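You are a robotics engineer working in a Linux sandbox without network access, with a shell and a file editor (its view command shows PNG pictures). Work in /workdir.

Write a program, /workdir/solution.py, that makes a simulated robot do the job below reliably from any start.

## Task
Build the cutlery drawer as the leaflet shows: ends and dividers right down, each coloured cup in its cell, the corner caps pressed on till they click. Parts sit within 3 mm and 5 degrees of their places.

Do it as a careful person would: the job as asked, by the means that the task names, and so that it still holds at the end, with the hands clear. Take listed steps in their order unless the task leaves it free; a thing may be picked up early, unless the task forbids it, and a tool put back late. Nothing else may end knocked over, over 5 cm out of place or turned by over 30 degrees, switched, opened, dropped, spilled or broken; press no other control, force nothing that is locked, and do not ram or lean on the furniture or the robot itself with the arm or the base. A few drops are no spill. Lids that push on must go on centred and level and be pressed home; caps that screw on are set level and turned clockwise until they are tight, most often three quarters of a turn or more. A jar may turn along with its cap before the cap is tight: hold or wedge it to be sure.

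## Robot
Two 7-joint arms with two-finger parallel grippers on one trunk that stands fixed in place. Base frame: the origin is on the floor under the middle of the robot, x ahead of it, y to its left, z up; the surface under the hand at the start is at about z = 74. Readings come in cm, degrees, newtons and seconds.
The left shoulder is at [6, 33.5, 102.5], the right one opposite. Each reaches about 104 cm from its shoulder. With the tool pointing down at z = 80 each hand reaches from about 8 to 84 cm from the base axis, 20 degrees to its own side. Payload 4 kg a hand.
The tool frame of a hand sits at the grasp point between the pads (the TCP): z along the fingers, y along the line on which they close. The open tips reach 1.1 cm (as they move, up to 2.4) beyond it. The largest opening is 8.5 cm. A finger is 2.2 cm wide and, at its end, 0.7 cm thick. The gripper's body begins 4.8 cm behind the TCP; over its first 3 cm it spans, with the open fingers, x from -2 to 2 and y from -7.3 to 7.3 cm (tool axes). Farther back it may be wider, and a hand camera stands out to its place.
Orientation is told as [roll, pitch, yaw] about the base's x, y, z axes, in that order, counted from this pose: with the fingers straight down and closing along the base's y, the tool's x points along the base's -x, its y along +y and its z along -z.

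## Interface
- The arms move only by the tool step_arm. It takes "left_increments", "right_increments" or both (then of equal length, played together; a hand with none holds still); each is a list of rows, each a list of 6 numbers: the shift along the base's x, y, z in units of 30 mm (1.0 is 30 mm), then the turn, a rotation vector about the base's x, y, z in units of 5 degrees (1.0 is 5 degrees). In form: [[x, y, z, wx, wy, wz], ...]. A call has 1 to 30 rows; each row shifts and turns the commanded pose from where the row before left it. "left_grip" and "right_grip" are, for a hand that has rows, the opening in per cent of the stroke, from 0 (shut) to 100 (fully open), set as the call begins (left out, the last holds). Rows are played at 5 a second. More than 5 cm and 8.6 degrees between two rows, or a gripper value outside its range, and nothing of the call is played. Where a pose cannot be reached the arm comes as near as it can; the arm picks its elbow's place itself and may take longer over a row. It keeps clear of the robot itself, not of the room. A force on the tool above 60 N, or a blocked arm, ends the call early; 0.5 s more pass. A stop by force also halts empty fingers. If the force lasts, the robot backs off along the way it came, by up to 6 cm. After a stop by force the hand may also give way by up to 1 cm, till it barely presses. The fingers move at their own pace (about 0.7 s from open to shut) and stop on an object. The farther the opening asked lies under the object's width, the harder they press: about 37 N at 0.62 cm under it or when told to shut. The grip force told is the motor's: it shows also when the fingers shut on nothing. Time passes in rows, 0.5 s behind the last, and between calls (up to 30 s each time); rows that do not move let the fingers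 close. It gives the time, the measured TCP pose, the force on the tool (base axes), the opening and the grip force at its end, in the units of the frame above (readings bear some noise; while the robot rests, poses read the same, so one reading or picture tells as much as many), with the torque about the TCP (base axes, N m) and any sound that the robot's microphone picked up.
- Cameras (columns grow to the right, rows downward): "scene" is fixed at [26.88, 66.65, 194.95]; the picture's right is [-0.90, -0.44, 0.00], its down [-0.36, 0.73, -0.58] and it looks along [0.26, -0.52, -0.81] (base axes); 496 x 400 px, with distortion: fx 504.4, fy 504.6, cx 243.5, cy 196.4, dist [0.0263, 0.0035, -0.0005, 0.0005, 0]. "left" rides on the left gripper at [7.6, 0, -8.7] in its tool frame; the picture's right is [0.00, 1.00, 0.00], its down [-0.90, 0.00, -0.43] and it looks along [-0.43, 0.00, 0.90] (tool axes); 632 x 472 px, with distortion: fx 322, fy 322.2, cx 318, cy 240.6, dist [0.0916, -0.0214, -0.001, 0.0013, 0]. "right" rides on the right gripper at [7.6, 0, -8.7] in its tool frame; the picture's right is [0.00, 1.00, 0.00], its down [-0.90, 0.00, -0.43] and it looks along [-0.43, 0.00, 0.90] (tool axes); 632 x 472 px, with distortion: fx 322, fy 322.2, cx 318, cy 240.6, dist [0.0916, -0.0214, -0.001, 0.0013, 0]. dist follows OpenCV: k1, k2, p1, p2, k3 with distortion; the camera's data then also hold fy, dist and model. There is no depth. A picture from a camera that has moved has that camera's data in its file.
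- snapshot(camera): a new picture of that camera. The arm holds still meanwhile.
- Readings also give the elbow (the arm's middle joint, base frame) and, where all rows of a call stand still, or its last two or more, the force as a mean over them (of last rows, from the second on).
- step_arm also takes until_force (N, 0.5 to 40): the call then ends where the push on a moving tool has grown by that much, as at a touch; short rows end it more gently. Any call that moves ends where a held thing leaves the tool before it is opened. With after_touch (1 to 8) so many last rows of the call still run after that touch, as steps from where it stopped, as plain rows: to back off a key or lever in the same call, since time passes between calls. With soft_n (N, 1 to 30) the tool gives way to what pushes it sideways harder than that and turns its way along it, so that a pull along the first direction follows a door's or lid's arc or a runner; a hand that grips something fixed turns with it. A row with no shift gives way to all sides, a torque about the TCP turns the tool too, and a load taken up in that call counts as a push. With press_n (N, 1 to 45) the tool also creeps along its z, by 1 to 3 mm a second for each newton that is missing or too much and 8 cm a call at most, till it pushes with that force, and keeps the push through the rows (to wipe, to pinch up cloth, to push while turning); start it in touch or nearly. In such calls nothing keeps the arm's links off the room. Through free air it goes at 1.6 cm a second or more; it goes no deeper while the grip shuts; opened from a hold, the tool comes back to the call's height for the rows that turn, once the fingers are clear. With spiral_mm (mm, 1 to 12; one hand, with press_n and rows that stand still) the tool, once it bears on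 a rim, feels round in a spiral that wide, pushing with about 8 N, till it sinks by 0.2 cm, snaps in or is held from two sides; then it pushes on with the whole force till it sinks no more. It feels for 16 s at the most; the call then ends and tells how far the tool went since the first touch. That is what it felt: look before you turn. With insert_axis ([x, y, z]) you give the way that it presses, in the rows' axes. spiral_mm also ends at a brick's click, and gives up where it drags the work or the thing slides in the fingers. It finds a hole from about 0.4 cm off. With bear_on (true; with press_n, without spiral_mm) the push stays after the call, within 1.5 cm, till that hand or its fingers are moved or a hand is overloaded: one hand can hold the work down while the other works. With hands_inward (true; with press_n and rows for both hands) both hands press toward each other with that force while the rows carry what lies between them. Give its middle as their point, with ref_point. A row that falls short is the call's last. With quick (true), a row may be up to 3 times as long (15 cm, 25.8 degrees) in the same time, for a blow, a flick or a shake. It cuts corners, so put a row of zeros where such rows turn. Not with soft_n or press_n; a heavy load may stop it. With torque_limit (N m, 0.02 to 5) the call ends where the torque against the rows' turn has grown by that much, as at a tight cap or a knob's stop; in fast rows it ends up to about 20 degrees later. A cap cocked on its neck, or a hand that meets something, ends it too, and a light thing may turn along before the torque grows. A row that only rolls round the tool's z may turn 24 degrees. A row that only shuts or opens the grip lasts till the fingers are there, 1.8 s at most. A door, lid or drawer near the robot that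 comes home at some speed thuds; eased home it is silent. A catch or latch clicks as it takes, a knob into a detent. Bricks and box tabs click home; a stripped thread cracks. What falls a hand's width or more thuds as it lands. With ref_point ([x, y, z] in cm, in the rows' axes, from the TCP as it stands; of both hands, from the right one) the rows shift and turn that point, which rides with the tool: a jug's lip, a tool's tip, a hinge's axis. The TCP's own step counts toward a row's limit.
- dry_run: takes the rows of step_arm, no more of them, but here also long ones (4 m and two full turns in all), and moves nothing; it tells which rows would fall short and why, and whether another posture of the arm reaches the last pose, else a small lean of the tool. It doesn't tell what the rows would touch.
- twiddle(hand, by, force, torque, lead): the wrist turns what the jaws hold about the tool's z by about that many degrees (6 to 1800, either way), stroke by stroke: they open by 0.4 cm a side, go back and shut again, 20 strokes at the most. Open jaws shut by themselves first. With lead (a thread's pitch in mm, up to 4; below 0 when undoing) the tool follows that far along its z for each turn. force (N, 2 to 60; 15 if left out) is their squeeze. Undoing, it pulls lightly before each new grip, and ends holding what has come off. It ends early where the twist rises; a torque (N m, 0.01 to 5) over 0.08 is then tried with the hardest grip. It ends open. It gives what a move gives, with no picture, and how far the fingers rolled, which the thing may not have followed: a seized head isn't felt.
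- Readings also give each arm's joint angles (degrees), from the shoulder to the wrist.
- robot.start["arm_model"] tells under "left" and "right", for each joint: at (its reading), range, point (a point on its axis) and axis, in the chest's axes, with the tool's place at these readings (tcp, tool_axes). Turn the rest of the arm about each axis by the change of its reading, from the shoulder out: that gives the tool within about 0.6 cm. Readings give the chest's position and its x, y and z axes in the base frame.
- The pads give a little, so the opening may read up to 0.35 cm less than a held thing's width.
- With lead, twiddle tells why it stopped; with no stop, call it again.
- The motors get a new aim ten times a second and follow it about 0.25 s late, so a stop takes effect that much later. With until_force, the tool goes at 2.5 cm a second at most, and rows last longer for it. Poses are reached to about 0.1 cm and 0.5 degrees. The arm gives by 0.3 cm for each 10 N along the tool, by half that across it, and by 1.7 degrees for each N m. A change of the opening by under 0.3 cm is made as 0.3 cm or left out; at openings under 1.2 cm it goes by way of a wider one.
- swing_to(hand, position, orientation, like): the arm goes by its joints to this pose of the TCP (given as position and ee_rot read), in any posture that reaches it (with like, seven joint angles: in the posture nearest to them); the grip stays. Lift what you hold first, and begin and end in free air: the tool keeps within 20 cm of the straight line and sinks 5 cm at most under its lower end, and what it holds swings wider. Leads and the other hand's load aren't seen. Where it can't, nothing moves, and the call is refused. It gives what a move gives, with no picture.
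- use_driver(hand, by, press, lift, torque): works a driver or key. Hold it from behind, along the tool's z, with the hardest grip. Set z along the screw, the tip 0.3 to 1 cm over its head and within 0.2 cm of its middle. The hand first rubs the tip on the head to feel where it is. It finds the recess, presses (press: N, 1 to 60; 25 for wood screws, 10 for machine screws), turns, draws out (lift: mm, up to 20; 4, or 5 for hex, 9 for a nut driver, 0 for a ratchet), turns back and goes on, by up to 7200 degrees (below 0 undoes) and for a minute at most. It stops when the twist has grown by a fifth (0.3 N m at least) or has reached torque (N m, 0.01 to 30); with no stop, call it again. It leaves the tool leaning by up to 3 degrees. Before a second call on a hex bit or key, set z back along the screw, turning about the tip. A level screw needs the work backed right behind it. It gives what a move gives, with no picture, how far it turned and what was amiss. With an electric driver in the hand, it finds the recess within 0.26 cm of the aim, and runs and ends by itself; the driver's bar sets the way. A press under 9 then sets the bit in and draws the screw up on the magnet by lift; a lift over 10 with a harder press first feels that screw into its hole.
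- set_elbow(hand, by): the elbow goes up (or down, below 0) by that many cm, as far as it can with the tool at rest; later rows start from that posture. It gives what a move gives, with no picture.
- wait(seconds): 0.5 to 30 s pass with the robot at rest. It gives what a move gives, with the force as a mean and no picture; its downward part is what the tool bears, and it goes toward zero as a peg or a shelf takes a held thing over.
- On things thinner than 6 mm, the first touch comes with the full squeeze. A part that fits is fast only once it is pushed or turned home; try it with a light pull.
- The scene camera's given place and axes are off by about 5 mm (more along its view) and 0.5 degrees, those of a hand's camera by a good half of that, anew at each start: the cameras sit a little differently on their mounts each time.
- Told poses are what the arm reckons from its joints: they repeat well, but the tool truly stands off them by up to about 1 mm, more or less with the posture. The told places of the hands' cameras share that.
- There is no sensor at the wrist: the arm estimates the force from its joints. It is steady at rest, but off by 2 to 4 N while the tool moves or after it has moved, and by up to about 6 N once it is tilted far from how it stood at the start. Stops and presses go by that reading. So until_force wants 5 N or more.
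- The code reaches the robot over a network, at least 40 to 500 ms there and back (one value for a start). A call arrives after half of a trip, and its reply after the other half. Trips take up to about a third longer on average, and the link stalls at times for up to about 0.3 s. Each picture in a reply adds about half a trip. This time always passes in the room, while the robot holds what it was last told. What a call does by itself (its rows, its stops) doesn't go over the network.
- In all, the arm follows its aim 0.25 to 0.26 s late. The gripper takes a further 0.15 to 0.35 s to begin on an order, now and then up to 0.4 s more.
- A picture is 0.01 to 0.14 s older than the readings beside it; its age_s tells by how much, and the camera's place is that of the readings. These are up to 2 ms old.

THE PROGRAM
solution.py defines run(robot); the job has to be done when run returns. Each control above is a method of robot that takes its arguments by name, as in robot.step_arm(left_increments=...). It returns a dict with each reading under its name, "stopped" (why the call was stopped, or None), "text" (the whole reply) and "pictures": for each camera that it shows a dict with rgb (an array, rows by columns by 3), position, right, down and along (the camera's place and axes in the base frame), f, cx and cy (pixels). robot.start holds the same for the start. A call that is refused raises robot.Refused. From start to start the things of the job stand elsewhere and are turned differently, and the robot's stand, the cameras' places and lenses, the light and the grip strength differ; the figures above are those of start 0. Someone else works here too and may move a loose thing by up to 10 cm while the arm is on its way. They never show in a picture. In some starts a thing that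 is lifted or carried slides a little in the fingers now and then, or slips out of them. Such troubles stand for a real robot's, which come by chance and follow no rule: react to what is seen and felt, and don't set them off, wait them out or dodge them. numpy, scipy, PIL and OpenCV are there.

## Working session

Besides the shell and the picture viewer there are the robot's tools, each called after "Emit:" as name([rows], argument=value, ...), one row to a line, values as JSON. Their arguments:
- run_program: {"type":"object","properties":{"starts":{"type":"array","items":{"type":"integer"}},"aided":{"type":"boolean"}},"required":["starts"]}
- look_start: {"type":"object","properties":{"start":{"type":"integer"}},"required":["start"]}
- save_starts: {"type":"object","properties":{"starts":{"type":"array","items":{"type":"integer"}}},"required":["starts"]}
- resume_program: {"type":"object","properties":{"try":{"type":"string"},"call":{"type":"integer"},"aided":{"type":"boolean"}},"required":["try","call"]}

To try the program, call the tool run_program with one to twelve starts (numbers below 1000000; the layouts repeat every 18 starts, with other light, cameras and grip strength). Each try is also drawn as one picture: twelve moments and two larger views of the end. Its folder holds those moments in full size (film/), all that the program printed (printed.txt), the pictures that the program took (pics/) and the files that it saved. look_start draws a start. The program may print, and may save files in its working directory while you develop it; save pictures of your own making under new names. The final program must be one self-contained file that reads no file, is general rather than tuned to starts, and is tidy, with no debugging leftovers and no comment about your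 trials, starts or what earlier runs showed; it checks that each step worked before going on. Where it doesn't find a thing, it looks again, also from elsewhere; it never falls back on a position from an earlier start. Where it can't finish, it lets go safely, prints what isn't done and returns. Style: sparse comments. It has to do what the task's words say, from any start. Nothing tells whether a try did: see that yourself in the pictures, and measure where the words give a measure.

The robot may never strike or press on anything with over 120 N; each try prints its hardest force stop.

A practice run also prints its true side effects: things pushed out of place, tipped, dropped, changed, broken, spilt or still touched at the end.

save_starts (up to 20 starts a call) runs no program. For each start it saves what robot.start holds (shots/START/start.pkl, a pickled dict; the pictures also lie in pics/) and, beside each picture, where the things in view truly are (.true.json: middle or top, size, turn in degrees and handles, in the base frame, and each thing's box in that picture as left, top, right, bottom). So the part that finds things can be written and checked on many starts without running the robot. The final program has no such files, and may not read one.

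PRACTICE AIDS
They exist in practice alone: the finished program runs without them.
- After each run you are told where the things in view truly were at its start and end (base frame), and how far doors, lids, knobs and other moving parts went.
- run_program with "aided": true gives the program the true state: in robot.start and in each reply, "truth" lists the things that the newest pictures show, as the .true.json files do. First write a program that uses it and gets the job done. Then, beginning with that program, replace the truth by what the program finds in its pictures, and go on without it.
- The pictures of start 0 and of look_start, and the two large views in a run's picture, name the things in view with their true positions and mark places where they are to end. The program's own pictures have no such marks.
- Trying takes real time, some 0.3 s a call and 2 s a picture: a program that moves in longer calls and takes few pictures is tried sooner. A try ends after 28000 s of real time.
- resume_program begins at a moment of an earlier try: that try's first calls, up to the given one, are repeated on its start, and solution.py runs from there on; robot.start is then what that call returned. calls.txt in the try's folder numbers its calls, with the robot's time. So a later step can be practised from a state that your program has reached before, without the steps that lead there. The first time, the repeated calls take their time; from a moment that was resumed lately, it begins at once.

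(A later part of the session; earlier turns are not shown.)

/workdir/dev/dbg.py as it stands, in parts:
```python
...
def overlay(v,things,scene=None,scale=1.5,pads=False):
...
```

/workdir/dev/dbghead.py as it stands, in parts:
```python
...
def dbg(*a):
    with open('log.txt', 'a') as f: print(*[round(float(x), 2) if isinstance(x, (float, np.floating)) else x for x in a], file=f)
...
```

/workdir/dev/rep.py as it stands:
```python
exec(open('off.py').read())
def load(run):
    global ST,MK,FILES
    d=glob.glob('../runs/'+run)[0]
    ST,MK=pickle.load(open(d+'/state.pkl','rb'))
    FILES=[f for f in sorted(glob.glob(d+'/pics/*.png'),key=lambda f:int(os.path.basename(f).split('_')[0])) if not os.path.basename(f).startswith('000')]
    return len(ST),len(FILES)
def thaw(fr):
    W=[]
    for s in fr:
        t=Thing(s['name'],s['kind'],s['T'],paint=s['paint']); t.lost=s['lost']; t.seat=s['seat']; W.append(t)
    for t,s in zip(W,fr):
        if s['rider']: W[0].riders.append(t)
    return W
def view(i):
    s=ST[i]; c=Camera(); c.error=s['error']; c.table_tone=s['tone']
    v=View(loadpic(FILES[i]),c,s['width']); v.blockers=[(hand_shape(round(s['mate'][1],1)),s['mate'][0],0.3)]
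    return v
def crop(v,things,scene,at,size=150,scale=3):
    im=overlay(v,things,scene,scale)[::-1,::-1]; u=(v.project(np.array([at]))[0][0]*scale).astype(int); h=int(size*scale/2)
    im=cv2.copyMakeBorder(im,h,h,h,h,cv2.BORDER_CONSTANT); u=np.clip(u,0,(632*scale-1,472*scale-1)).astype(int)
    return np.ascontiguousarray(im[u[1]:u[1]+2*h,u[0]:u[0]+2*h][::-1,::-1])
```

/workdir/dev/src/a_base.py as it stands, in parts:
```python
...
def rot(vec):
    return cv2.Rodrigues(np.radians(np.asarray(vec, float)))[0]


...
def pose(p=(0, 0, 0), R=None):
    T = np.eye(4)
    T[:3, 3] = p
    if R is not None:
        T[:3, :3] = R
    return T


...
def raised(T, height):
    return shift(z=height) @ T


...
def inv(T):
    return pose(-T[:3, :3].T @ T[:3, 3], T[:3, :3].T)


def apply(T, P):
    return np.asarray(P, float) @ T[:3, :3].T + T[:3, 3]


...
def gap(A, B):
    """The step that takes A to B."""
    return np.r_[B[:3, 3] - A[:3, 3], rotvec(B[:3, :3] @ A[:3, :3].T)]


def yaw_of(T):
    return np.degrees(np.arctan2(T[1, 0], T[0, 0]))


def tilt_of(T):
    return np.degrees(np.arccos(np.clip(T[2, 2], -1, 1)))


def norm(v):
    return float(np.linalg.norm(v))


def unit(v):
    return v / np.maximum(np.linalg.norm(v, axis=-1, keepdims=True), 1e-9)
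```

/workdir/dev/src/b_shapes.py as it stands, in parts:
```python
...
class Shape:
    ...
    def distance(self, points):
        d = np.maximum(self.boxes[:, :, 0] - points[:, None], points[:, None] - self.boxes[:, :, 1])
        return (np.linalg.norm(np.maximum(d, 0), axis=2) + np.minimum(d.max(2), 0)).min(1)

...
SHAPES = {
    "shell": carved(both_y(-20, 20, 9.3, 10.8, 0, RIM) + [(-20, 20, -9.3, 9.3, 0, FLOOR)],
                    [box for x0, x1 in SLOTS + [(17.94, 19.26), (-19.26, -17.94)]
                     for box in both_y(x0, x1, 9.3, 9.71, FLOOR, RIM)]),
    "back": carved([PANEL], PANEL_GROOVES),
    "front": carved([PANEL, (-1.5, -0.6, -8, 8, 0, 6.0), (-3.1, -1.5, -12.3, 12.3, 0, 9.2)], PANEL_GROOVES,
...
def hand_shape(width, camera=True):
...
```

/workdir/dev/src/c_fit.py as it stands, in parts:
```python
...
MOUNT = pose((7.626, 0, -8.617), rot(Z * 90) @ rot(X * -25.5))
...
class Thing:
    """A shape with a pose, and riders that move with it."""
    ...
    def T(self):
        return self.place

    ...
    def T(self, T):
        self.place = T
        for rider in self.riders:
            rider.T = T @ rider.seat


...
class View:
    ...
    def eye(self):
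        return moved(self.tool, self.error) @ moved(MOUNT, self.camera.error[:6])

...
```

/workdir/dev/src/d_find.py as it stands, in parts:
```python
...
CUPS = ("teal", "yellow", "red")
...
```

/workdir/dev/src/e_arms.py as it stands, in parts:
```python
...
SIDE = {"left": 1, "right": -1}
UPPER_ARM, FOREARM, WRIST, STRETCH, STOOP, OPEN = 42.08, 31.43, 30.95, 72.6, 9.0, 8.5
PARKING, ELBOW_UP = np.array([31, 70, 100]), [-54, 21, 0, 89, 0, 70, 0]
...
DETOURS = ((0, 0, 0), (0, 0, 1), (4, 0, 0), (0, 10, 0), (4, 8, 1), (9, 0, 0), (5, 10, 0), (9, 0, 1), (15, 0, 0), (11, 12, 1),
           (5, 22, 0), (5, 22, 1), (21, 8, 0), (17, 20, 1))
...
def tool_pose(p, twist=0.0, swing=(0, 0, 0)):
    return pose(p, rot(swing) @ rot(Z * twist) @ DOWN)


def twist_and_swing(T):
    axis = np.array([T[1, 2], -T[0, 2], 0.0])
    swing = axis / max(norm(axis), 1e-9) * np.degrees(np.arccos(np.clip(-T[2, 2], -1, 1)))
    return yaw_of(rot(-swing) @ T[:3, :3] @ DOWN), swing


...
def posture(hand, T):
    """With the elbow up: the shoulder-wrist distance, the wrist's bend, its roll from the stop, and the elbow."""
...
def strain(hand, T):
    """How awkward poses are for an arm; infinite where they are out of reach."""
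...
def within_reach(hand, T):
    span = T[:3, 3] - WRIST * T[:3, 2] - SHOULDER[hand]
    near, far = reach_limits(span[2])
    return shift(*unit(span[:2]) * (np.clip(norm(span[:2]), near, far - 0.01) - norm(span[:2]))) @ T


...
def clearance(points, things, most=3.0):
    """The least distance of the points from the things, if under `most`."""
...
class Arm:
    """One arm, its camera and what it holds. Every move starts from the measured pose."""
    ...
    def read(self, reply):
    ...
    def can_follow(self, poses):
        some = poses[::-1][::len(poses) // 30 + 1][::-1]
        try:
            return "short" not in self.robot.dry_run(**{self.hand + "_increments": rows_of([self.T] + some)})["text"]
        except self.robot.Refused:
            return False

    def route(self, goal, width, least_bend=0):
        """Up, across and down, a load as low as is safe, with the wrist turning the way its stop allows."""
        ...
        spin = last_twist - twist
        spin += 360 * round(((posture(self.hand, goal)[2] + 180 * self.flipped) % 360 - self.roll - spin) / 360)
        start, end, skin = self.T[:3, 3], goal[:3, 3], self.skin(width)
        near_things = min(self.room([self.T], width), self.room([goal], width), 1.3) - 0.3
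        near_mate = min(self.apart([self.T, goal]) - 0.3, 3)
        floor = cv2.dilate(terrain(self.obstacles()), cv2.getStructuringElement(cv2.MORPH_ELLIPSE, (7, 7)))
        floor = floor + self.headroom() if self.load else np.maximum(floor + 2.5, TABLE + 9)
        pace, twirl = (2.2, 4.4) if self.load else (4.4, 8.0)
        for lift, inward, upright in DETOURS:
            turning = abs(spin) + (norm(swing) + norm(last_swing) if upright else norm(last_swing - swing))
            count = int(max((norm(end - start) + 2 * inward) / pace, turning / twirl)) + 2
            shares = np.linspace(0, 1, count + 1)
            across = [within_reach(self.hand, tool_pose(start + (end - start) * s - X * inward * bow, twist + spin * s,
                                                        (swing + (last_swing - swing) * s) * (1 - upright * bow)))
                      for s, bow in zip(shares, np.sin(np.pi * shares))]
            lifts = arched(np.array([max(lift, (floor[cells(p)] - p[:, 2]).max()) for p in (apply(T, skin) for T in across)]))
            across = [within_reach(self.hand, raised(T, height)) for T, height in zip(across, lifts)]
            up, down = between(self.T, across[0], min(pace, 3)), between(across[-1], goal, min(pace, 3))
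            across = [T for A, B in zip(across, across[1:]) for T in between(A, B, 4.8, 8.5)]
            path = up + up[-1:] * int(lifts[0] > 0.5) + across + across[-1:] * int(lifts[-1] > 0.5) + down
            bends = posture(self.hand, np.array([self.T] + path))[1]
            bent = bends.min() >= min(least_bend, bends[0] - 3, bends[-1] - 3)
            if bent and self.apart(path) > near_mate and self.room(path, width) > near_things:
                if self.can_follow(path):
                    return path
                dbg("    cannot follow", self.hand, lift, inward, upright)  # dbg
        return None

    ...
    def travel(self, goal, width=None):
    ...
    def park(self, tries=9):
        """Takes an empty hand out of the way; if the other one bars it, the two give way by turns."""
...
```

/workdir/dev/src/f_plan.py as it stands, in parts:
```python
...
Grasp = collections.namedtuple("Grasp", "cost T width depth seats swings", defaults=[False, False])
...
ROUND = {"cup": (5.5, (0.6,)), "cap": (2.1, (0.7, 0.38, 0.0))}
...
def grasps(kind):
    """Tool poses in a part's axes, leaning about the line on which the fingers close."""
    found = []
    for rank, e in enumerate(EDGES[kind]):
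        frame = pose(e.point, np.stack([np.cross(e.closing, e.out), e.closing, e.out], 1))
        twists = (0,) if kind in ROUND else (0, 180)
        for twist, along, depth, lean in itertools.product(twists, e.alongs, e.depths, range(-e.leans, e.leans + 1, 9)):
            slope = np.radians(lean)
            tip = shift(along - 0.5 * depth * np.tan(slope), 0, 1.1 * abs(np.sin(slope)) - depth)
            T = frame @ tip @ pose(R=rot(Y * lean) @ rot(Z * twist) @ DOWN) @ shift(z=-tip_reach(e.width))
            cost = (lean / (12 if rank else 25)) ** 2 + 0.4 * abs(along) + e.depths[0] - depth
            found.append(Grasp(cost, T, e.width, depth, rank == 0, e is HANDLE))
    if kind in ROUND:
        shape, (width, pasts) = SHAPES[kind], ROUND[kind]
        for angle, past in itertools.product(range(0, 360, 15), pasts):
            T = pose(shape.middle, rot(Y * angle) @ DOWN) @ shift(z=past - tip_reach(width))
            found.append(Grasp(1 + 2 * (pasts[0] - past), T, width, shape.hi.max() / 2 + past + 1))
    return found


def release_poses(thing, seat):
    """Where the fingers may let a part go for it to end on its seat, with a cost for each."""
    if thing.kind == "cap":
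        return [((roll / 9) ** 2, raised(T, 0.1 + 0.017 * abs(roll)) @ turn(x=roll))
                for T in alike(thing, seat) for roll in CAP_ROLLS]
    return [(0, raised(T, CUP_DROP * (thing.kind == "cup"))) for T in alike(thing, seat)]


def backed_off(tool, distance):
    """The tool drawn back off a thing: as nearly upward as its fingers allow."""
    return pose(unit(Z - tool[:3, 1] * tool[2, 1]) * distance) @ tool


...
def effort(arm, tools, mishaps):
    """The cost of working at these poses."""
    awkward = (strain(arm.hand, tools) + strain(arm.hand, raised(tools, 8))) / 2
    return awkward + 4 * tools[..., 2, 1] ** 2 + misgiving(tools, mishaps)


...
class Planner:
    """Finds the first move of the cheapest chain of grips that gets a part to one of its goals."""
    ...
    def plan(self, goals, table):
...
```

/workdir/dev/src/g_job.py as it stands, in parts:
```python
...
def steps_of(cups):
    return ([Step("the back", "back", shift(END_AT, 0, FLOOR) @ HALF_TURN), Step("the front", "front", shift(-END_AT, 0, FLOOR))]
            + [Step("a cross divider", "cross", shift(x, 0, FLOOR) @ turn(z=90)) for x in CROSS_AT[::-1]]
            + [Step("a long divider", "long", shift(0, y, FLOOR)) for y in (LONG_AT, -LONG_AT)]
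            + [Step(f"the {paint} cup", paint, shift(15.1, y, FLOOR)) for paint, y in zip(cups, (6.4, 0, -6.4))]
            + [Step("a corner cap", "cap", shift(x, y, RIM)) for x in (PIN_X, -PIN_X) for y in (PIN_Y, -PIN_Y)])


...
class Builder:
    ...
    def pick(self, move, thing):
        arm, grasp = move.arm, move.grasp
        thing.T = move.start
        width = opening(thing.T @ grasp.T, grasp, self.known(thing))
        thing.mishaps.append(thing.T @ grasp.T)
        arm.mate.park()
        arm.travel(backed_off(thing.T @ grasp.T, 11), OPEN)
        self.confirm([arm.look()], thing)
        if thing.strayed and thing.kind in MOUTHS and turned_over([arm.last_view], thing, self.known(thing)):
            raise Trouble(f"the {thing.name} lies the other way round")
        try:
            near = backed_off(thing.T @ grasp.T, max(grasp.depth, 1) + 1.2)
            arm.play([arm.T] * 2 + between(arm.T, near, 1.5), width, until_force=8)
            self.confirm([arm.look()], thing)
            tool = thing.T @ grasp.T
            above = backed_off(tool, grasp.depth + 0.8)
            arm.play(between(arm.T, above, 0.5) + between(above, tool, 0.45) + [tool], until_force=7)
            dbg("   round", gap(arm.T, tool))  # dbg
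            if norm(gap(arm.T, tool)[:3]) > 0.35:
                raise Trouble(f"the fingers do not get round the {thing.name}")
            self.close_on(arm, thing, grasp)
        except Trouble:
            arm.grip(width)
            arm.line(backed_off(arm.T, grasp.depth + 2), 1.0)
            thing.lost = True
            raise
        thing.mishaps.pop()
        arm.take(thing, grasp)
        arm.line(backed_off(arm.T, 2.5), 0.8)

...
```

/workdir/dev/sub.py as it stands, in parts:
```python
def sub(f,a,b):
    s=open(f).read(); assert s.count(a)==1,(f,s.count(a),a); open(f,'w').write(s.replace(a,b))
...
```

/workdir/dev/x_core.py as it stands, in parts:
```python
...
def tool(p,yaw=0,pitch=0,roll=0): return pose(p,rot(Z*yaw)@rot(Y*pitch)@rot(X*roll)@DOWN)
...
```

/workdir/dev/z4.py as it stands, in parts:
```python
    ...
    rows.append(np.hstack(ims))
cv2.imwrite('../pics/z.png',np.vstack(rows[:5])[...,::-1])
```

```bash
cd /workdir/dev; grep -n "" ../runs/061_start140/log.txt | cut -c1-150 | awk -F: '$1>=255 && $1<=300' | grep -v "in hand" | tail -32;  sed -n 47,80p ../runs/061_start147/log.txt | cut -c1-150; sed -n 440,480p ../runs/061_start146/log.txt | cut -c1-150; sed -n 150,200p ../runs/061_start144/log.txt | cut -c1-150
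```

```text
255:!! the front is not to be found
256:== 10 the front clock 1710.3 cpu 2735 mem 284 374
257:    elbow off right 1763.4 [ 37.49 -25.09 129.29] [ 29.56 -40.05 136.74] [ 15.7  49.6  72.2  70.3 -69.   90.9 -87.3] [ 67.33 -39.84 100.24]
258:   search 261 5 front 0.0
259:   search 266 10 front 0.0
260:    elbow off right 1925.0 [ 17.42   1.29 124.11] [ 25.37 -12.75 133.56] [  73.4   58.2   84.7   55.2  -44.8  107.9 -101.7] [ 46.54   1.72 101.18]
261:    elbow off right 1932.2 [ 26.12 -11.61 132.61] [ 23.65 -30.   140.54] [ 49.   43.4  86.1  70.  -28.7  94.2 -63.3] [ 54.51 -33.09 109.06]
262:    unwound right [-58.1  21.2  -2.9  88.9   1.2  69.9  10.2]
263:   search 278 22 front 0.0
264:!! the front is not to be found
265:== 11 the front clock 1936.8 cpu 3397 mem 280 374
266:   search 283 5 front 0.0
267:   search 288 10 front 0.0
268:   search 300 22 front 0.0
269:!! the front is not to be found
270:== 12 the front clock 2167.0 cpu 4212 mem 285 374
271:   search 305 5 front 0.0
272:   search 310 10 front 0.0
273:   search 322 22 front 0.0
274:!! the front is not to be found
275:   seen 324 shell [64.29 -1.4  73.99] 98.11 0.09
276:!! Traceback (most recent call last):
277:  File "solution.py", line 2209, in run
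278:    if builder.review():
279:       ~~~~~~~~~~~~~~^^
280:  File "solution.py", line 2195, in review
281:    self.confirm(views, self.shell, False)
282:    ~~~~~~~~~~~~^^^^^^^^^^^^^^^^^^^^^^^^^^
283:  File "solution.py", line 1795, in confirm
284:    raise Trouble(f"the {thing.name} is not where it was")
285:<run_path>.Trouble: the shell is not where it was
286:
    dropped at [59.71 15.74 82.01]
!! the front slipped out
== 2 the front clock 183.6 cpu 102 mem 210 261
   search 33 6 front 0.92 [60.83 22.64 76.69] -98.15 58.1
 plan the front 9.48 left table 1.6 [48. 20. 74.]
    cannot follow left 0 0 0
    cannot follow left 0 0 1
    cannot follow left 4 0 0
    cannot follow left 0 10 0
    cannot follow left 4 8 1
    cannot follow left 9 0 0
    cannot follow left 5 10 0
    cannot follow left 9 0 1
    cannot follow left 15 0 0
    cannot follow left 11 12 1
    cannot follow left 5 22 0
    cannot follow left 5 22 1
    cannot follow left 21 8 0
    cannot follow left 17 20 1
    cannot follow left 0 0 0
    cannot follow left 0 0 1
    cannot follow left 4 0 0
    cannot follow left 0 10 0
    cannot follow left 4 8 1
    cannot follow left 9 0 0
    cannot follow left 5 10 0
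    cannot follow left 9 0 1
    cannot follow left 15 0 0
    cannot follow left 11 12 1
    cannot follow left 5 22 0
    cannot follow left 5 22 1
    cannot follow left 21 8 0
    cannot follow left 17 20 1
    cannot follow left 0 0 0
   gripped 2.08 2.1
    right 1478.6 stopped in row 16 (right hand): the held thing left the tool; the commanded pose is now the measured one  [-0.9 -0.3 -0.2] 1.27
    dropped at [48.23 15.91 84.87]
!! the corner cap slipped out
== 14 a corner cap clock 1478.6 cpu 435 mem 201 260
   search 193 6 corner cap 0.84 [35.74  8.87 75.01] -18.39 90.0
 plan a corner cap 5.94 right table 2.1 [44. 20. 74.]
   seen 194 corner cap [35.89  9.42 75.01] 66.83 0.83
   seen 195 corner cap [35.88  9.37 75.01] 67.72 0.86
   round [-0.01 -0.06 -0.06  0.11 -0.26  0.19]
   gripped 2.08 2.1
    cannot follow right 0 10 0
    cannot follow right 0 0 0
    cannot follow right 0 0 1
    cannot follow right 4 0 0
    cannot follow right 0 10 0
    cannot follow right 4 8 1
!! the right hand has no free way
== 15 a corner cap clock 1573.2 cpu 463 mem 208 260
 plan a corner cap 3.55 right table 2.1 [52. 24. 74.]
    cannot follow right 0 0 0
    cannot follow right 0 10 0
    cannot follow right 5 10 0
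    cannot follow right 5 22 0
    cannot follow right 0 0 0
    cannot follow right 0 0 1
    cannot follow right 4 0 0
    cannot follow right 0 10 0
    cannot follow right 4 8 1
    cannot follow right 9 0 0
    cannot follow right 5 10 0
    cannot follow right 9 0 1
    cannot follow right 15 0 0
    cannot follow right 11 12 1
    cannot follow right 5 22 0
    cannot follow right 5 22 1
    cannot follow right 21 8 0
    cannot follow right 17 20 1
!! the right hand has no free way
== 16 a corner cap clock 1573.2 cpu 473 mem 208 260
 plan a corner cap 3.57 right table 2.1 [44. 12. 74.]
   gripped 0.61 0.6
    right 747.6 stopped in row 6 (right hand): the held thing left the tool; the commanded pose is now the measured one  [-0.2  1.  -2. ] 0.0
    dropped at [ 55.58 -12.33  86.29]
!! the long divider slipped out
== 7 a long divider clock 747.6 cpu 295 mem 198 260
   search 109 6 long divider 0.88 [ 57.23 -13.83  75.73] -91.18 104.41
 plan a long divider inf left seat 0.6 [ 67.77 -10.89  74.77]
    right 834.3 stopped in row 27 (right hand): force  [-0.5 -0.7  0.6] 0.0
   rake [ 57.23 -13.83  76.03] [-3.38 -0.91  0.  ] [ 0.1   0.07  0.26 -0.1   0.1  -0.2 ] [-0.5 -0.7  0.6]
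   raked [-3.07 -0.63  0.16  0.1  -0.4  -0.2 ] [2.8 0.7 6. ]
!! there is no way to bring the long divider to its place
== 8 a long divider clock 840.8 cpu 420 mem 205 260
   search 115 6 long divider 0.9 [ 54.36 -14.46  75.96] -90.13 89.54
   search 120 5 corner cap 0.0
   search 125 10 corner cap 0.0
   search 137 22 corner cap 0.0
 plan a long divider inf left seat 0.6 [ 67.79 -10.89  74.73]
    right 1124.3 stopped in row 28 (right hand): force  [-1.5  0.5  1.2] 0.0
   rake [ 54.36 -14.46  76.26] [-0.91 -3.38  0.  ] [-0.    0.12 -0.02 -0.34  0.12 -0.  ] [-1.5  0.5  1.2]
   raked [-0.65 -2.82 -0.08  0.44 -0.09  0.2 ] [1.  5.3 6.5]
!! there is no way to bring the long divider to its place
== 9 a long divider clock 1130.8 cpu 590 mem 289 313
   search 143 6 long divider 0.9 [ 53.73 -17.32  75.89] -90.06 89.55
 plan a long divider inf left seat 0.6 [ 67.79 -10.89  74.73]
    right 1224.9 stopped in row 27 (right hand): force  [-1.3 -0.4  1. ] 0.0
   rake [ 53.73 -17.32  76.19] [ 0.91 -3.38  0.  ] [0.24 0.14 0.01 0.2  0.2  0.1 ] [-1.3 -0.4  1. ]
   raked [ 1.02 -3.18 -0.57  0.2   0.2   0.1 ] [-2.4 -0.4  3. ]
!! there is no way to bring the long divider to its place
== 10 a long divider clock 1231.3 cpu 667 mem 262 313
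   search 149 6 long divider 0.88 [ 54.49 -20.01  75.28] -90.14 90.02
 plan a long divider inf left seat 0.6 [ 67.79 -10.89  74.73]
    right 1325.5 stopped in row 27 (right hand): force  [-1.   0.3  0.6] 0.0
   rake [ 54.49 -20.01  75.58] [-0.  -3.5  0. ] [ 0.08  0.03  0.03 -0.3  -0.1  -0.2 ] [-1.   0.3  0.6]
   raked [ 0.18 -3.17  0.07 -0.2  -0.3  -0.1 ] [-1.   3.1  6.4]
!! there is no way to bring the long divider to its place
== 11 a long divider clock 1332.1 cpu 746 mem 262 313
    elbow off right 1341.6 [ 29.51 -45.   135.29] [ 19.9  -29.31 142.  ] [-24.9  39.6 -76.9  82.7  40.2  85.4 129.7] [ 50.53 -20.23 103.37]
   search 155 6 long divider 0.86 [ 54.6  -23.23  75.35] -90.73 90.98
 plan a long divider inf left seat 0.6 [ 67.79 -10.89  74.73]
    right 1425.8 stopped in row 28 (right hand): force  [-0.3 -0.3  0.8] 0.0
   rake [ 54.6  -23.23  75.65] [-2.47 -2.47  0.  ] [ 0.18  0.03  0.03 -0.1  -0.03 -0.  ] [-0.3 -0.3  0.8]
   raked [-2.18 -2.27  0.01  0.01 -0.41  0.2 ] [0.9 2.6 7.1]
!! there is no way to bring the long divider to its place
== 12 a long divider clock 1432.3 cpu 819 mem 262 313
   search 160 5 long divider 0.9 [ 52.28 -25.47  75.35] -85.78 90.26
 plan a long divider 14.03 right air 5.5 [ 54. -12.  90.]
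   seen 161 long divider [ 49.51 -25.68  75.36] -85.85 0.95
   seen 162 long divider [ 49.58 -25.65  75.37] -85.75 0.87
   round [-0.03 -0.04 -0.02  0.16  0.07 -0.05]
   gripped 5.47 5.5
    elbow off right 1522.6 [ 31.2  -51.01 131.  ] [ 29.98 -33.75 137.08] [-34.1  48.  -54.4 100.6 -14.9  34.5 -19.8] [ 54.92 -11.54  93.13]
```

```bash
cd /workdir/dev; grep -n "" ../runs/061_start140/log.txt | cut -c1-150 | awk -F: '$1>=215 && $1<=230'; cat > z9.py <<'E'
exec(open('rep.py').read())
print(load('061_start140'))
ims=[]
for i in (165,166,167,168,169,171):
    v=view(i); W=thaw(ST[i]['things']); print(i,ST[i]['hand'],v.tool[:3,3],W[2].T[:3,3],round(yaw_of(W[2].T)))
    im=overlay(v,[W[0],W[2]],[t for t in W if t.T is not None],1); im=np.ascontiguousarray(im); cv2.putText(im,str(i),(5,20),0,0.7,(255,0,0),2); ims.append(im)
cv2.imwrite('../pics/z.png',np.vstack([np.hstack(ims[i:i+2]) for i in range(0,len(ims),2)])[...,::-1])
E
python3 z9.py
```

```text
215:   at 0.31 0.05 0.14 [ 0.    0.11 -0.18  0.48 -0.71 -0.13]
216:   in hand 0.97 [-0.03 -0.04 -0.02 -0.21  0.25 -0.12] [ 0.03  0.    0.02  0.   -0.02  0.01] [65.53 -1.95 73.99]
217:   at 0.32 0.07 0.13 [ 0.01  0.1  -0.2   0.54 -0.68 -0.15]
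218:   in hand 0.97 [-0.13 -0.09 -0.03 -0.64  0.78  0.07] [ 0.02 -0.01  0.02 -0.01 -0.02 -0.01] [65.5  -1.92 74.02]
219:   at 0.31 0.05 0.16 [ 0.    0.14 -0.18  0.55 -0.67 -0.14]
220:   in hand 0.89 [ 0.   -0.06 -0.08 -0.55  0.42 -0.22] [ 0.06  0.01 -0.03  0.02 -0.03 -0.01] [65.44 -1.86 73.97]
221:   at 0.53 0.25 0.04 [ 0.03  0.02 -0.39  0.65 -0.74 -0.05]
222:   in hand 0.92 [-0.18 -0.04 -0.06 -0.29  0.98  0.3 ] [ 0.05  0.02  0.01  0.   -0.02  0.  ] [65.43 -1.76 74.  ]
223:   at 0.35 0.07 0.14 [ 0.01  0.12 -0.21  0.09 -0.81 -0.12]
224:!! the front does not go in
225:== 7 the front clock 809.8 cpu 394 mem 228 261
226:   in hand 0.82 [-0.27 -0.32 -0.65 -2.3   1.16  1.78] [ 0.11 -0.02 -0.05 -0.01 -0.04  0.03] [65.43 -1.76 74.  ]
227:    right 825.7 stopped in row 5 (right hand): force  [-0.2 -3.  -1.1] 1.67
228:   down [-0.22 -0.36  3.94 -1.57  0.52  1.81]
229:   search 173 5 front 0.0
230:   search 178 10 front 0.0
(325, 325)
165 right [ 67.652 -22.869  85.654] [ 68.55  -20.209  75.069] 99
166 left [ 56.464  -4.597 104.164] [ 68.55  -20.209  75.069] 99
167 right [ 75.036 -30.768  89.837] [ 75.835 -28.116  79.208] 100
168 left [ 75.808 -16.715  98.795] [ 75.835 -28.116  79.208] 100
169 right [ 71.319 -35.962 103.143] [ 76. -28.  74.] 100
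171 right [ 70.722 -30.572 102.977] [ 76. -28.  74.] 100
```

View /workdir/pics/z.png

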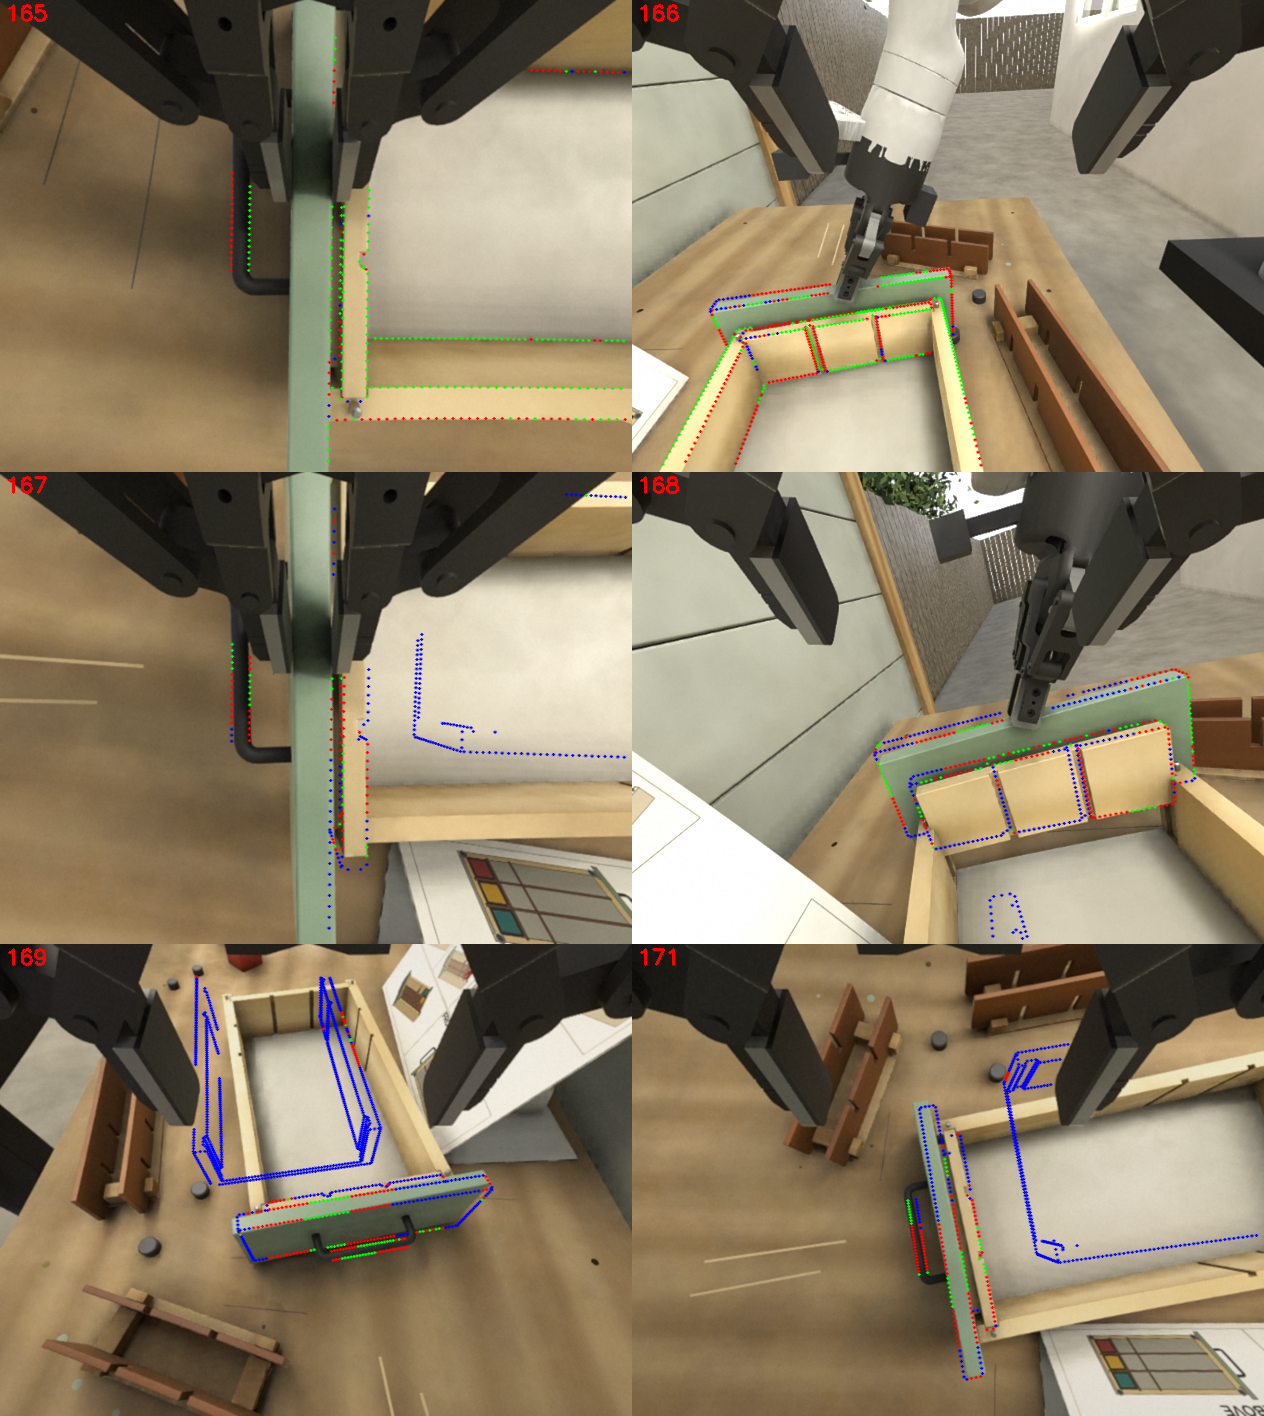

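```bash
cd /workdir/dev; awk '$2>800 && $2<830' ../runs/061_start140/calls.txt; cat > z12.py <<'E'
exec(open('rep.py').read())
load('061_start140')
s=ST[165]; W=thaw(s['things']); v=view(165)
class R:
    start=None
a=Arm.__new__(Arm); m=Arm.__new__(Arm)
for x,h,T in ((a,'right',v.tool),(m,'left',s['mate'][0])):
    x.hand=h; x.things=W; x.load=None; x.T=T; x.width=1.6 if x is a else 8.5; x.flipped=False; x.roll=posture(h,T)[2]; x.elbow=posture(h,T)[3]
a.mate=m; a.load=W[2]; a.hold=s['hold']; a.grasp=grasps('front')[0]; a.can_follow=lambda p:True
print([ (t.name,t.lost) for t in W])
goal=view(167).tool
p=a.route(goal,1.6,14)
for T in p: print(T[:3,3],(T@inv(a.hold))[:3,3])
E
python3 z12.py
```

```text
363 801.5 s step_arm
364 801.8 s snapshot
365 802.3 s snapshot
366 805.5 s step_arm
367 805.8 s snapshot
368 806.2 s snapshot
369 809.8 s step_arm
370 810.1 s snapshot
371 810.5 s snapshot
372 812.9 s dry_run
373 816.5 s step_arm
374 819.0 s dry_run
375 821.8 s step_arm
376 822.0 s snapshot
377 822.5 s snapshot
378 825.7 s step_arm
379 828.0 s step_arm
[('shell', False), ('leaflet', False), ('front', False), ('teal cup', False), ('yellow cup', False), ('red cup', False), ('long divider', False), ('long divider', False), ('cross divider', False), ('cross divider', False), ('back', False), ('corner cap', False), ('corner cap', False), ('corner cap', False), ('corner cap', False), ('long stand', False), ('short stand', False)]
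[ 67.652 -22.869  87.755] [ 68.55  -20.209  77.169]
[ 67.652 -22.869  89.855] [ 68.55  -20.209  79.27 ]
[ 67.652 -22.869  91.956] [ 68.55  -20.209  81.37 ]
[ 67.652 -22.869  94.057] [ 68.55  -20.209  83.471]
[ 67.652 -22.869  94.057] [ 68.55  -20.209  83.471]
[ 68.707 -23.997  94.075] [ 69.615 -21.333  83.492]
[ 69.762 -25.126  94.068] [ 70.681 -22.456  83.487]
[ 70.817 -26.254  94.008] [ 71.746 -23.58   83.429]
[ 71.871 -27.383  93.948] [ 72.812 -24.703  83.371]
[ 72.926 -28.511  92.578] [ 73.878 -25.826  82.003]
[ 73.981 -29.64   91.208] [ 74.944 -26.95   80.635]
[ 75.036 -30.768  89.837] [ 76.009 -28.073  79.267]
[ 75.036 -30.768  89.837] [ 76.009 -28.073  79.267]
```

```bash
cd /workdir/dev; grep -h "groped" ../runs/05[2-9]*/log.txt ../runs/06*/log.txt | sort | uniq -c; echo; grep -h "seen .* shell" ../runs/05[2-9]*/log.txt ../runs/06[01]*/log.txt | awk '{printf "%.1f\n",$NF-0.05}' | sort | uniq -c; grep "seen .* shell" ../runs/05[2-9]*/log.txt ../runs/06[01]*/log.txt | awk '$NF<0.62' | cut -c9-120 | head -30; echo; grep -h "in hand" ../runs/05[2-9]*/log.txt ../runs/06[01]*/log.txt | awk '{printf "%.1f\n",$3-0.05}' | sort | uniq -c; grep -h '^!!' ../runs/05[289]*/log.txt ../runs/06[01]*/log.txt | sort | uniq -c | sort -rn
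```

```text
      1    groped 0.19
      1    groped 0.27
      1    groped 0.36
      1    groped 0.95

      1 0.0
      2 0.3
      1 0.4
      1 0.6
      4 0.7
    436 0.8
   2138 0.9
061_start140/log.txt:   seen 48 shell [69.33 -1.23 74.08] 95.14 0.36
061_start140/log.txt:   seen 50 shell [68.88 -2.5  74.03] 96.81 0.37
061_start140/log.txt:   seen 52 shell [67.86 -2.74 74.02] 99.2 0.48
061_start140/log.txt:   seen 324 shell [64.29 -1.4  73.99] 98.11 0.09

      1 0.1
      1 0.2
      1 0.3
      5 0.5
     27 0.6
    197 0.7
   1192 0.8
   1481 0.9
      6 !! the front is not to be found
      6 !! the corner cap slipped out
      5 !! there is no way to bring the long divider to its place
      4 !! the teal cup slipped out
      4 !! the teal cup has slid too far in the fingers
      4 !! the red cup slipped out
      4 !! the left hand has no free way
      4 !! the corner cap is not where it was
      3 !! the yellow cup is not where it was
      3 !! the right hand has no free way
      3 !! the long divider slipped out
      3 !! the front slipped out
      3 !! the front does not go in
      3 !! the cross divider slipped out
      2 !! the red cup is not where it was
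      2 !! the front is not to be seen in the fingers
      1 !! the teal cup is not where it was
      1 !! the red cup has slid too far in the fingers
      1 !! the place of the red cup is out of reach
      1 !! the place of the front is out of reach
      1 !! the front is not where it was
      1 !! the fingers do not get round the long divider
      1 !! the corner cap does not go in
      1 !! the back slipped out
      1 !! Traceback (most recent call last):
```

```bash
cd /workdir/dev; cat > z13.py <<'E'
exec(open('rep.py').read())
load('061_start147')
mk=MK[3]; W=thaw(mk['things'])
def arms(W,Ts=None):
    a=Arm.__new__(Arm); m=Arm.__new__(Arm)
    for x,h in ((a,'left'),(m,'right')):
        x.hand=h; x.things=W; x.load=None; x.T=tool_pose(PARKING*(1,SIDE[h],1),45*SIDE[h]+180); x.width=8.5; x.flipped=False; x.roll=posture(h,x.T)[2]; x.elbow=posture(h,x.T)[3]
    a.mate=m; m.mate=a
    return [a,m]
A=arms(W); t=W[2]; st=steps_of(CUPS)[1]
for k in range(5):
    mv=Planner(A,t).plan(release_poses(t,W[0].T@st.seat),mk['spots'])
    T=mv.start@mv.grasp.T; B=backed_off(T,11)
    print(mv.cost,mv.arm.hand,mv.end,mv.grasp.width,T[:3,3],twist_and_swing(T),posture(mv.arm.hand,T)[:3],posture(mv.arm.hand,B),strain(mv.arm.hand,B), B[:3,3]-WRIST*B[:3,2])
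    t.mishaps.append(T)
E
python3 z13.py
```

```text
9.146940231271216 left table 1.6 [64.764 26.1   79.64 ] (np.float64(166.85073482791793), array([-55.448,  18.773,   0.   ])) (array(69.82), np.float64(100.64117698793225), np.float64(144.93132883290963)) (array(73.63), np.float64(119.50520203028402), np.float64(156.5159461072015), array([ 45.119,  48.822, 104.889])) inf [ 74.554  60.351 101.605]
10.330390381028803 left table 1.6 [64.764 26.1   79.64 ] (np.float64(-13.149265172082082), array([-55.448,  18.773,   0.   ])) (array(69.82), np.float64(100.64117698793225), np.float64(324.93132883290957)) (array(73.63), np.float64(119.50520203028402), np.float64(336.5159461072015), array([ 45.119,  48.822, 104.889])) inf [ 74.554  60.351 101.605]
12.146940231941304 left table 1.6 [64.764 26.1   79.64 ] (np.float64(166.85073482791793), array([-55.448,  18.773,   0.   ])) (array(69.82), np.float64(100.64117698793225), np.float64(144.93132883290963)) (array(73.63), np.float64(119.50520203028402), np.float64(156.5159461072015), array([ 45.119,  48.822, 104.889])) inf [ 74.554  60.351 101.605]
13.33039038169889 left table 1.6 [64.764 26.1   79.64 ] (np.float64(-13.149265172082082), array([-55.448,  18.773,   0.   ])) (array(69.82), np.float64(100.64117698793225), np.float64(324.93132883290957)) (array(73.63), np.float64(119.50520203028402), np.float64(336.5159461072015), array([ 45.119,  48.822, 104.889])) inf [ 74.554  60.351 101.605]
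13.983740150064058 left air 6.7 [63.723 19.243 79.074] (np.float64(174.43820372257917), array([32.646,  4.901,  0.   ])) (array(67.752), np.float64(86.67573549116514), np.float64(208.15942941395116)) (array(70.82), np.float64(103.03414390315451), np.float64(205.0812922726114), array([ 38.949,  13.151, 118.962])) 0.8835469541972336 [ 65.404  -3.186 114.366]
```

```bash
cd /workdir/dev; cat > z14.py <<'E'
exec(open('rep.py').read())
C=collections.Counter()
for d in sorted(glob.glob('../runs/05[289]_*')+glob.glob('../runs/06[01]_*')):
    try: ST,MK=pickle.load(open(d+'/state.pkl','rb'))
    except Exception: continue
    seen=set()
    for s in ST:
        if s['load'] is not None:
            k=s['things'][s['load']]['kind']
            if k in ROUND: continue
            g=min(grasps(k),key=lambda g:norm(gap(g.T,s['hold'])/(1,1,1,10,10,10)))
            key=(s['load'],id(g))
            if key in seen: continue
            seen.add(key)
            sk=hand_shape(round(g.width,1)).skin; sk=sk[sk[:,2]<-4.5]
            c=clearance(apply(g.T,sk),[Thing(k,k,np.eye(4))],3)
            lean=round(np.degrees(np.arcsin(g.T[2,0])))
            if g.seats: C[k,lean,bool(c<0.3)]+=1
            if c<0.3: print(d[8:],int(d.split('start')[1])%18,k,lean,round(c,1))
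for k in sorted(C): print(k,C[k])
E
python3 z14.py
```

```text
058_start101 11 long -36 -0.3
058_start104 14 front -45 0.0
059_start122 14 front -45 0.0
061_start140 14 front -45 0.0
('back', -18, False) 6
('back', -9, False) 14
('back', 0, False) 32
('back', 9, False) 16
('back', 18, False) 2
('back', 27, False) 6
('cross', -36, False) 1
('cross', -18, False) 2
('cross', -9, False) 1
('cross', 0, False) 72
('cross', 9, False) 18
('cross', 18, False) 10
('front', -45, True) 3
('front', -27, False) 2
('front', -18, False) 7
('front', -9, False) 4
('front', 0, False) 28
('front', 9, False) 18
('front', 18, False) 6
('front', 27, False) 3
('front', 36, False) 1
('long', -36, True) 1
('long', -27, False) 1
('long', -18, False) 10
('long', -9, False) 21
('long', 0, False) 44
('long', 9, False) 12
('long', 18, False) 11
('long', 27, False) 4
('long', 36, False) 1
```

```bash
cd /workdir/dev; cp -r src src_v3; cat sub.py; cat > ed11.py <<'E'
exec(open('sub.py').read())
# level carry
sub(E,'''        for lift, inward, upright in DETOURS:
            turning = abs(spin) + (norm(swing) + norm(last_swing) if upright else norm(last_swing - swing))
            count = int(max((norm(end - start) + 2 * inward) / pace, turning / twirl)) + 2
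            shares = np.linspace(0, 1, count + 1)
            across = [within_reach(self.hand, tool_pose(start + (end - start) * s - X * inward * bow, twist + spin * s,
                                                        (swing + (last_swing - swing) * s) * (1 - upright * bow)))
                      for s, bow in zip(shares, np.sin(np.pi * shares))]
''','''        # a panel stays level, and does not turn in the fingers, if the tool's lean goes round with it
        veers = (spin, 0) if self.load and self.load.kind not in ROUND else (0,)
        for veer, (lift, inward, upright) in itertools.product(veers, DETOURS):
            change = rot(Z * -veer) @ last_swing - swing
            turning = abs(spin) + (norm(swing) + norm(last_swing) if upright else norm(change))
            count = int(max((norm(end - start) + 2 * inward) / pace, turning / twirl)) + 2
            shares = np.linspace(0, 1, count + 1)
            across = [within_reach(self.hand, tool_pose(start + (end - start) * s - X * inward * bow, twist + spin * s,
                                                        rot(Z * veer * s) @ (swing + change * s) * (1 - upright * bow)))
                      for s, bow in zip(shares, np.sin(np.pi * shares))]
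''')
sub(E,'''dbg("    cannot follow", self.hand, lift, inward, upright)''','''dbg("    cannot follow", self.hand, veer, lift, inward, upright)''')
sub(E,'''                if self.can_follow(path):
                    return path
''','''                if self.can_follow(path):
                    if self.load and self.load.kind not in ROUND and norm(swing) > 12 and abs(spin) > 60: dbg("    carry", veer, spin, lift, inward, upright, max(tilt_of(T @ inv(self.hold)) for T in path))  # dbg
                    return path
''')
# planner
sub(F,'''def backed_off(tool, distance):
    """The tool drawn back off a thing: as nearly upward as its fingers allow."""
    return pose(unit(Z - tool[:3, 1] * tool[2, 1]) * distance) @ tool
''','''def backed_off(tools, distance):
    """Tools drawn back off a thing: as nearly upward as their fingers allow."""
    tools = tools.copy()
    tools[..., :3, 3] += unit(Z - tools[..., :3, 1] * tools[..., 2:3, 1]) * distance
    return tools
''')
sub(F,'strain(arm.hand, raised(tools, 8))','strain(arm.hand, backed_off(tools, 8))')
sub(F,'''            found.append(Grasp(cost, T, e.width''','''            cost += 3 * (SHAPES[kind].distance(apply(T, [MOUNT[:3, 3]]))[0] < 2.2)
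            found.append(Grasp(cost, T, e.width''')
sub(G,'''        thing.mishaps.append(thing.T @ grasp.T)
        arm.mate.park()
        arm.travel(backed_off(thing.T @ grasp.T, 11), OPEN)
''','''        far, nearer = (backed_off(thing.T @ grasp.T, distance) for distance in (11, 8))
        thing.mishaps.append(thing.T @ grasp.T)
        arm.mate.park()
        arm.travel(far if strain(arm.hand, far) < np.inf else nearer, OPEN)
''')
E
python3 ed11.py; cat > z15.py <<'E'
exec(open('rep.py').read())
for kind in ('front','back','cross','long','cup','cap'):
    t=Thing(kind,kind,np.eye(4)); bad={}
    for g in grasps(kind):
        sk=hand_shape(round(g.width,1)).skin; sk=sk[sk[:,2]<-4.5]
        c=clearance(apply(g.T,sk),[t],3); d=SHAPES[kind].distance(apply(g.T,[MOUNT[:3,3]]))[0]
        if c<0.5 or d<3:
            lean=round(np.degrees(np.arcsin(g.T[2,0]))); bad.setdefault((g.seats,lean),set()).add((float(round(c,1)),float(round(d,1))))
    print(kind,bad)
def arms(W):
    a=Arm.__new__(Arm); m=Arm.__new__(Arm)
    for x,h in ((a,'left'),(m,'right')):
        x.hand=h; x.things=W; x.load=None; x.T=tool_pose(PARKING*(1,SIDE[h],1),45*SIDE[h]+180); x.width=8.5; x.flipped=False; x.roll=posture(h,x.T)[2]; x.elbow=posture(h,x.T)[3]
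    a.mate=m; m.mate=a
    return [a,m]
load('061_start140'); mk=MK[1]; W=thaw(mk['things']); A=arms(W); t=W[2]; st=steps_of(CUPS)[1]
for k in range(3):
    mv=Planner(A,t).plan(release_poses(t,W[0].T@st.seat),mk['spots'])
    print(mv.cost,mv.arm.hand,mv.end,mv.grasp.width,round(np.degrees(np.arcsin(mv.grasp.T[2,0]))),mv.goal[:3,3],yaw_of(mv.goal))
    if mv.end!='table': break
    t.T=mv.goal
E
python3 z15.py
```

```text
def sub(f,a,b):
    s=open(f).read(); assert s.count(a)==1,(f,s.count(a),a); open(f,'w').write(s.replace(a,b))
def between_marks(f,a,z,b):
    s=open(f).read(); i=s.index(a); j=s.index(z,i) if z else len(s); open(f,'w').write(s[:i]+b+s[j:])
A,B,C,D,E,F,G=['src/'+n+'.py' for n in 'a_base b_shapes c_fit d_find e_arms f_plan g_job'.split()]
front {(True, -45): {(0.0, 1.0), (-0.8, 1.0)}, (True, -36): {(1.1, 2.9), (0.4, 2.9)}}
back {(True, -45): {(-0.6, -0.2), (0.4, 1.9), (-0.2, -0.2)}, (True, -36): {(-0.6, 1.7), (-0.2, 1.7), (1.5, 2.5)}, (True, 45): {(-0.0, 10.6)}}
cross {(True, -45): {(-0.3, -0.2), (0.4, 1.9)}, (True, -36): {(-0.3, 1.7), (1.5, 2.5)}, (True, 45): {(0.1, 10.6)}}
long {(True, -45): {(-0.3, -0.2), (0.4, 1.9), (-0.3, -0.0)}, (True, -36): {(-0.3, 1.7), (0.2, 1.7), (1.5, 2.5)}, (True, 45): {(0.1, 10.6)}}
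cup {}
cap {}
9.503808009653387 left table 1.6 9 [68. 40. 74.] 40.0
4.482535210477463 left seat 1.6 45 [ 70.244 -18.208  74.819] 96.71254420042143
```

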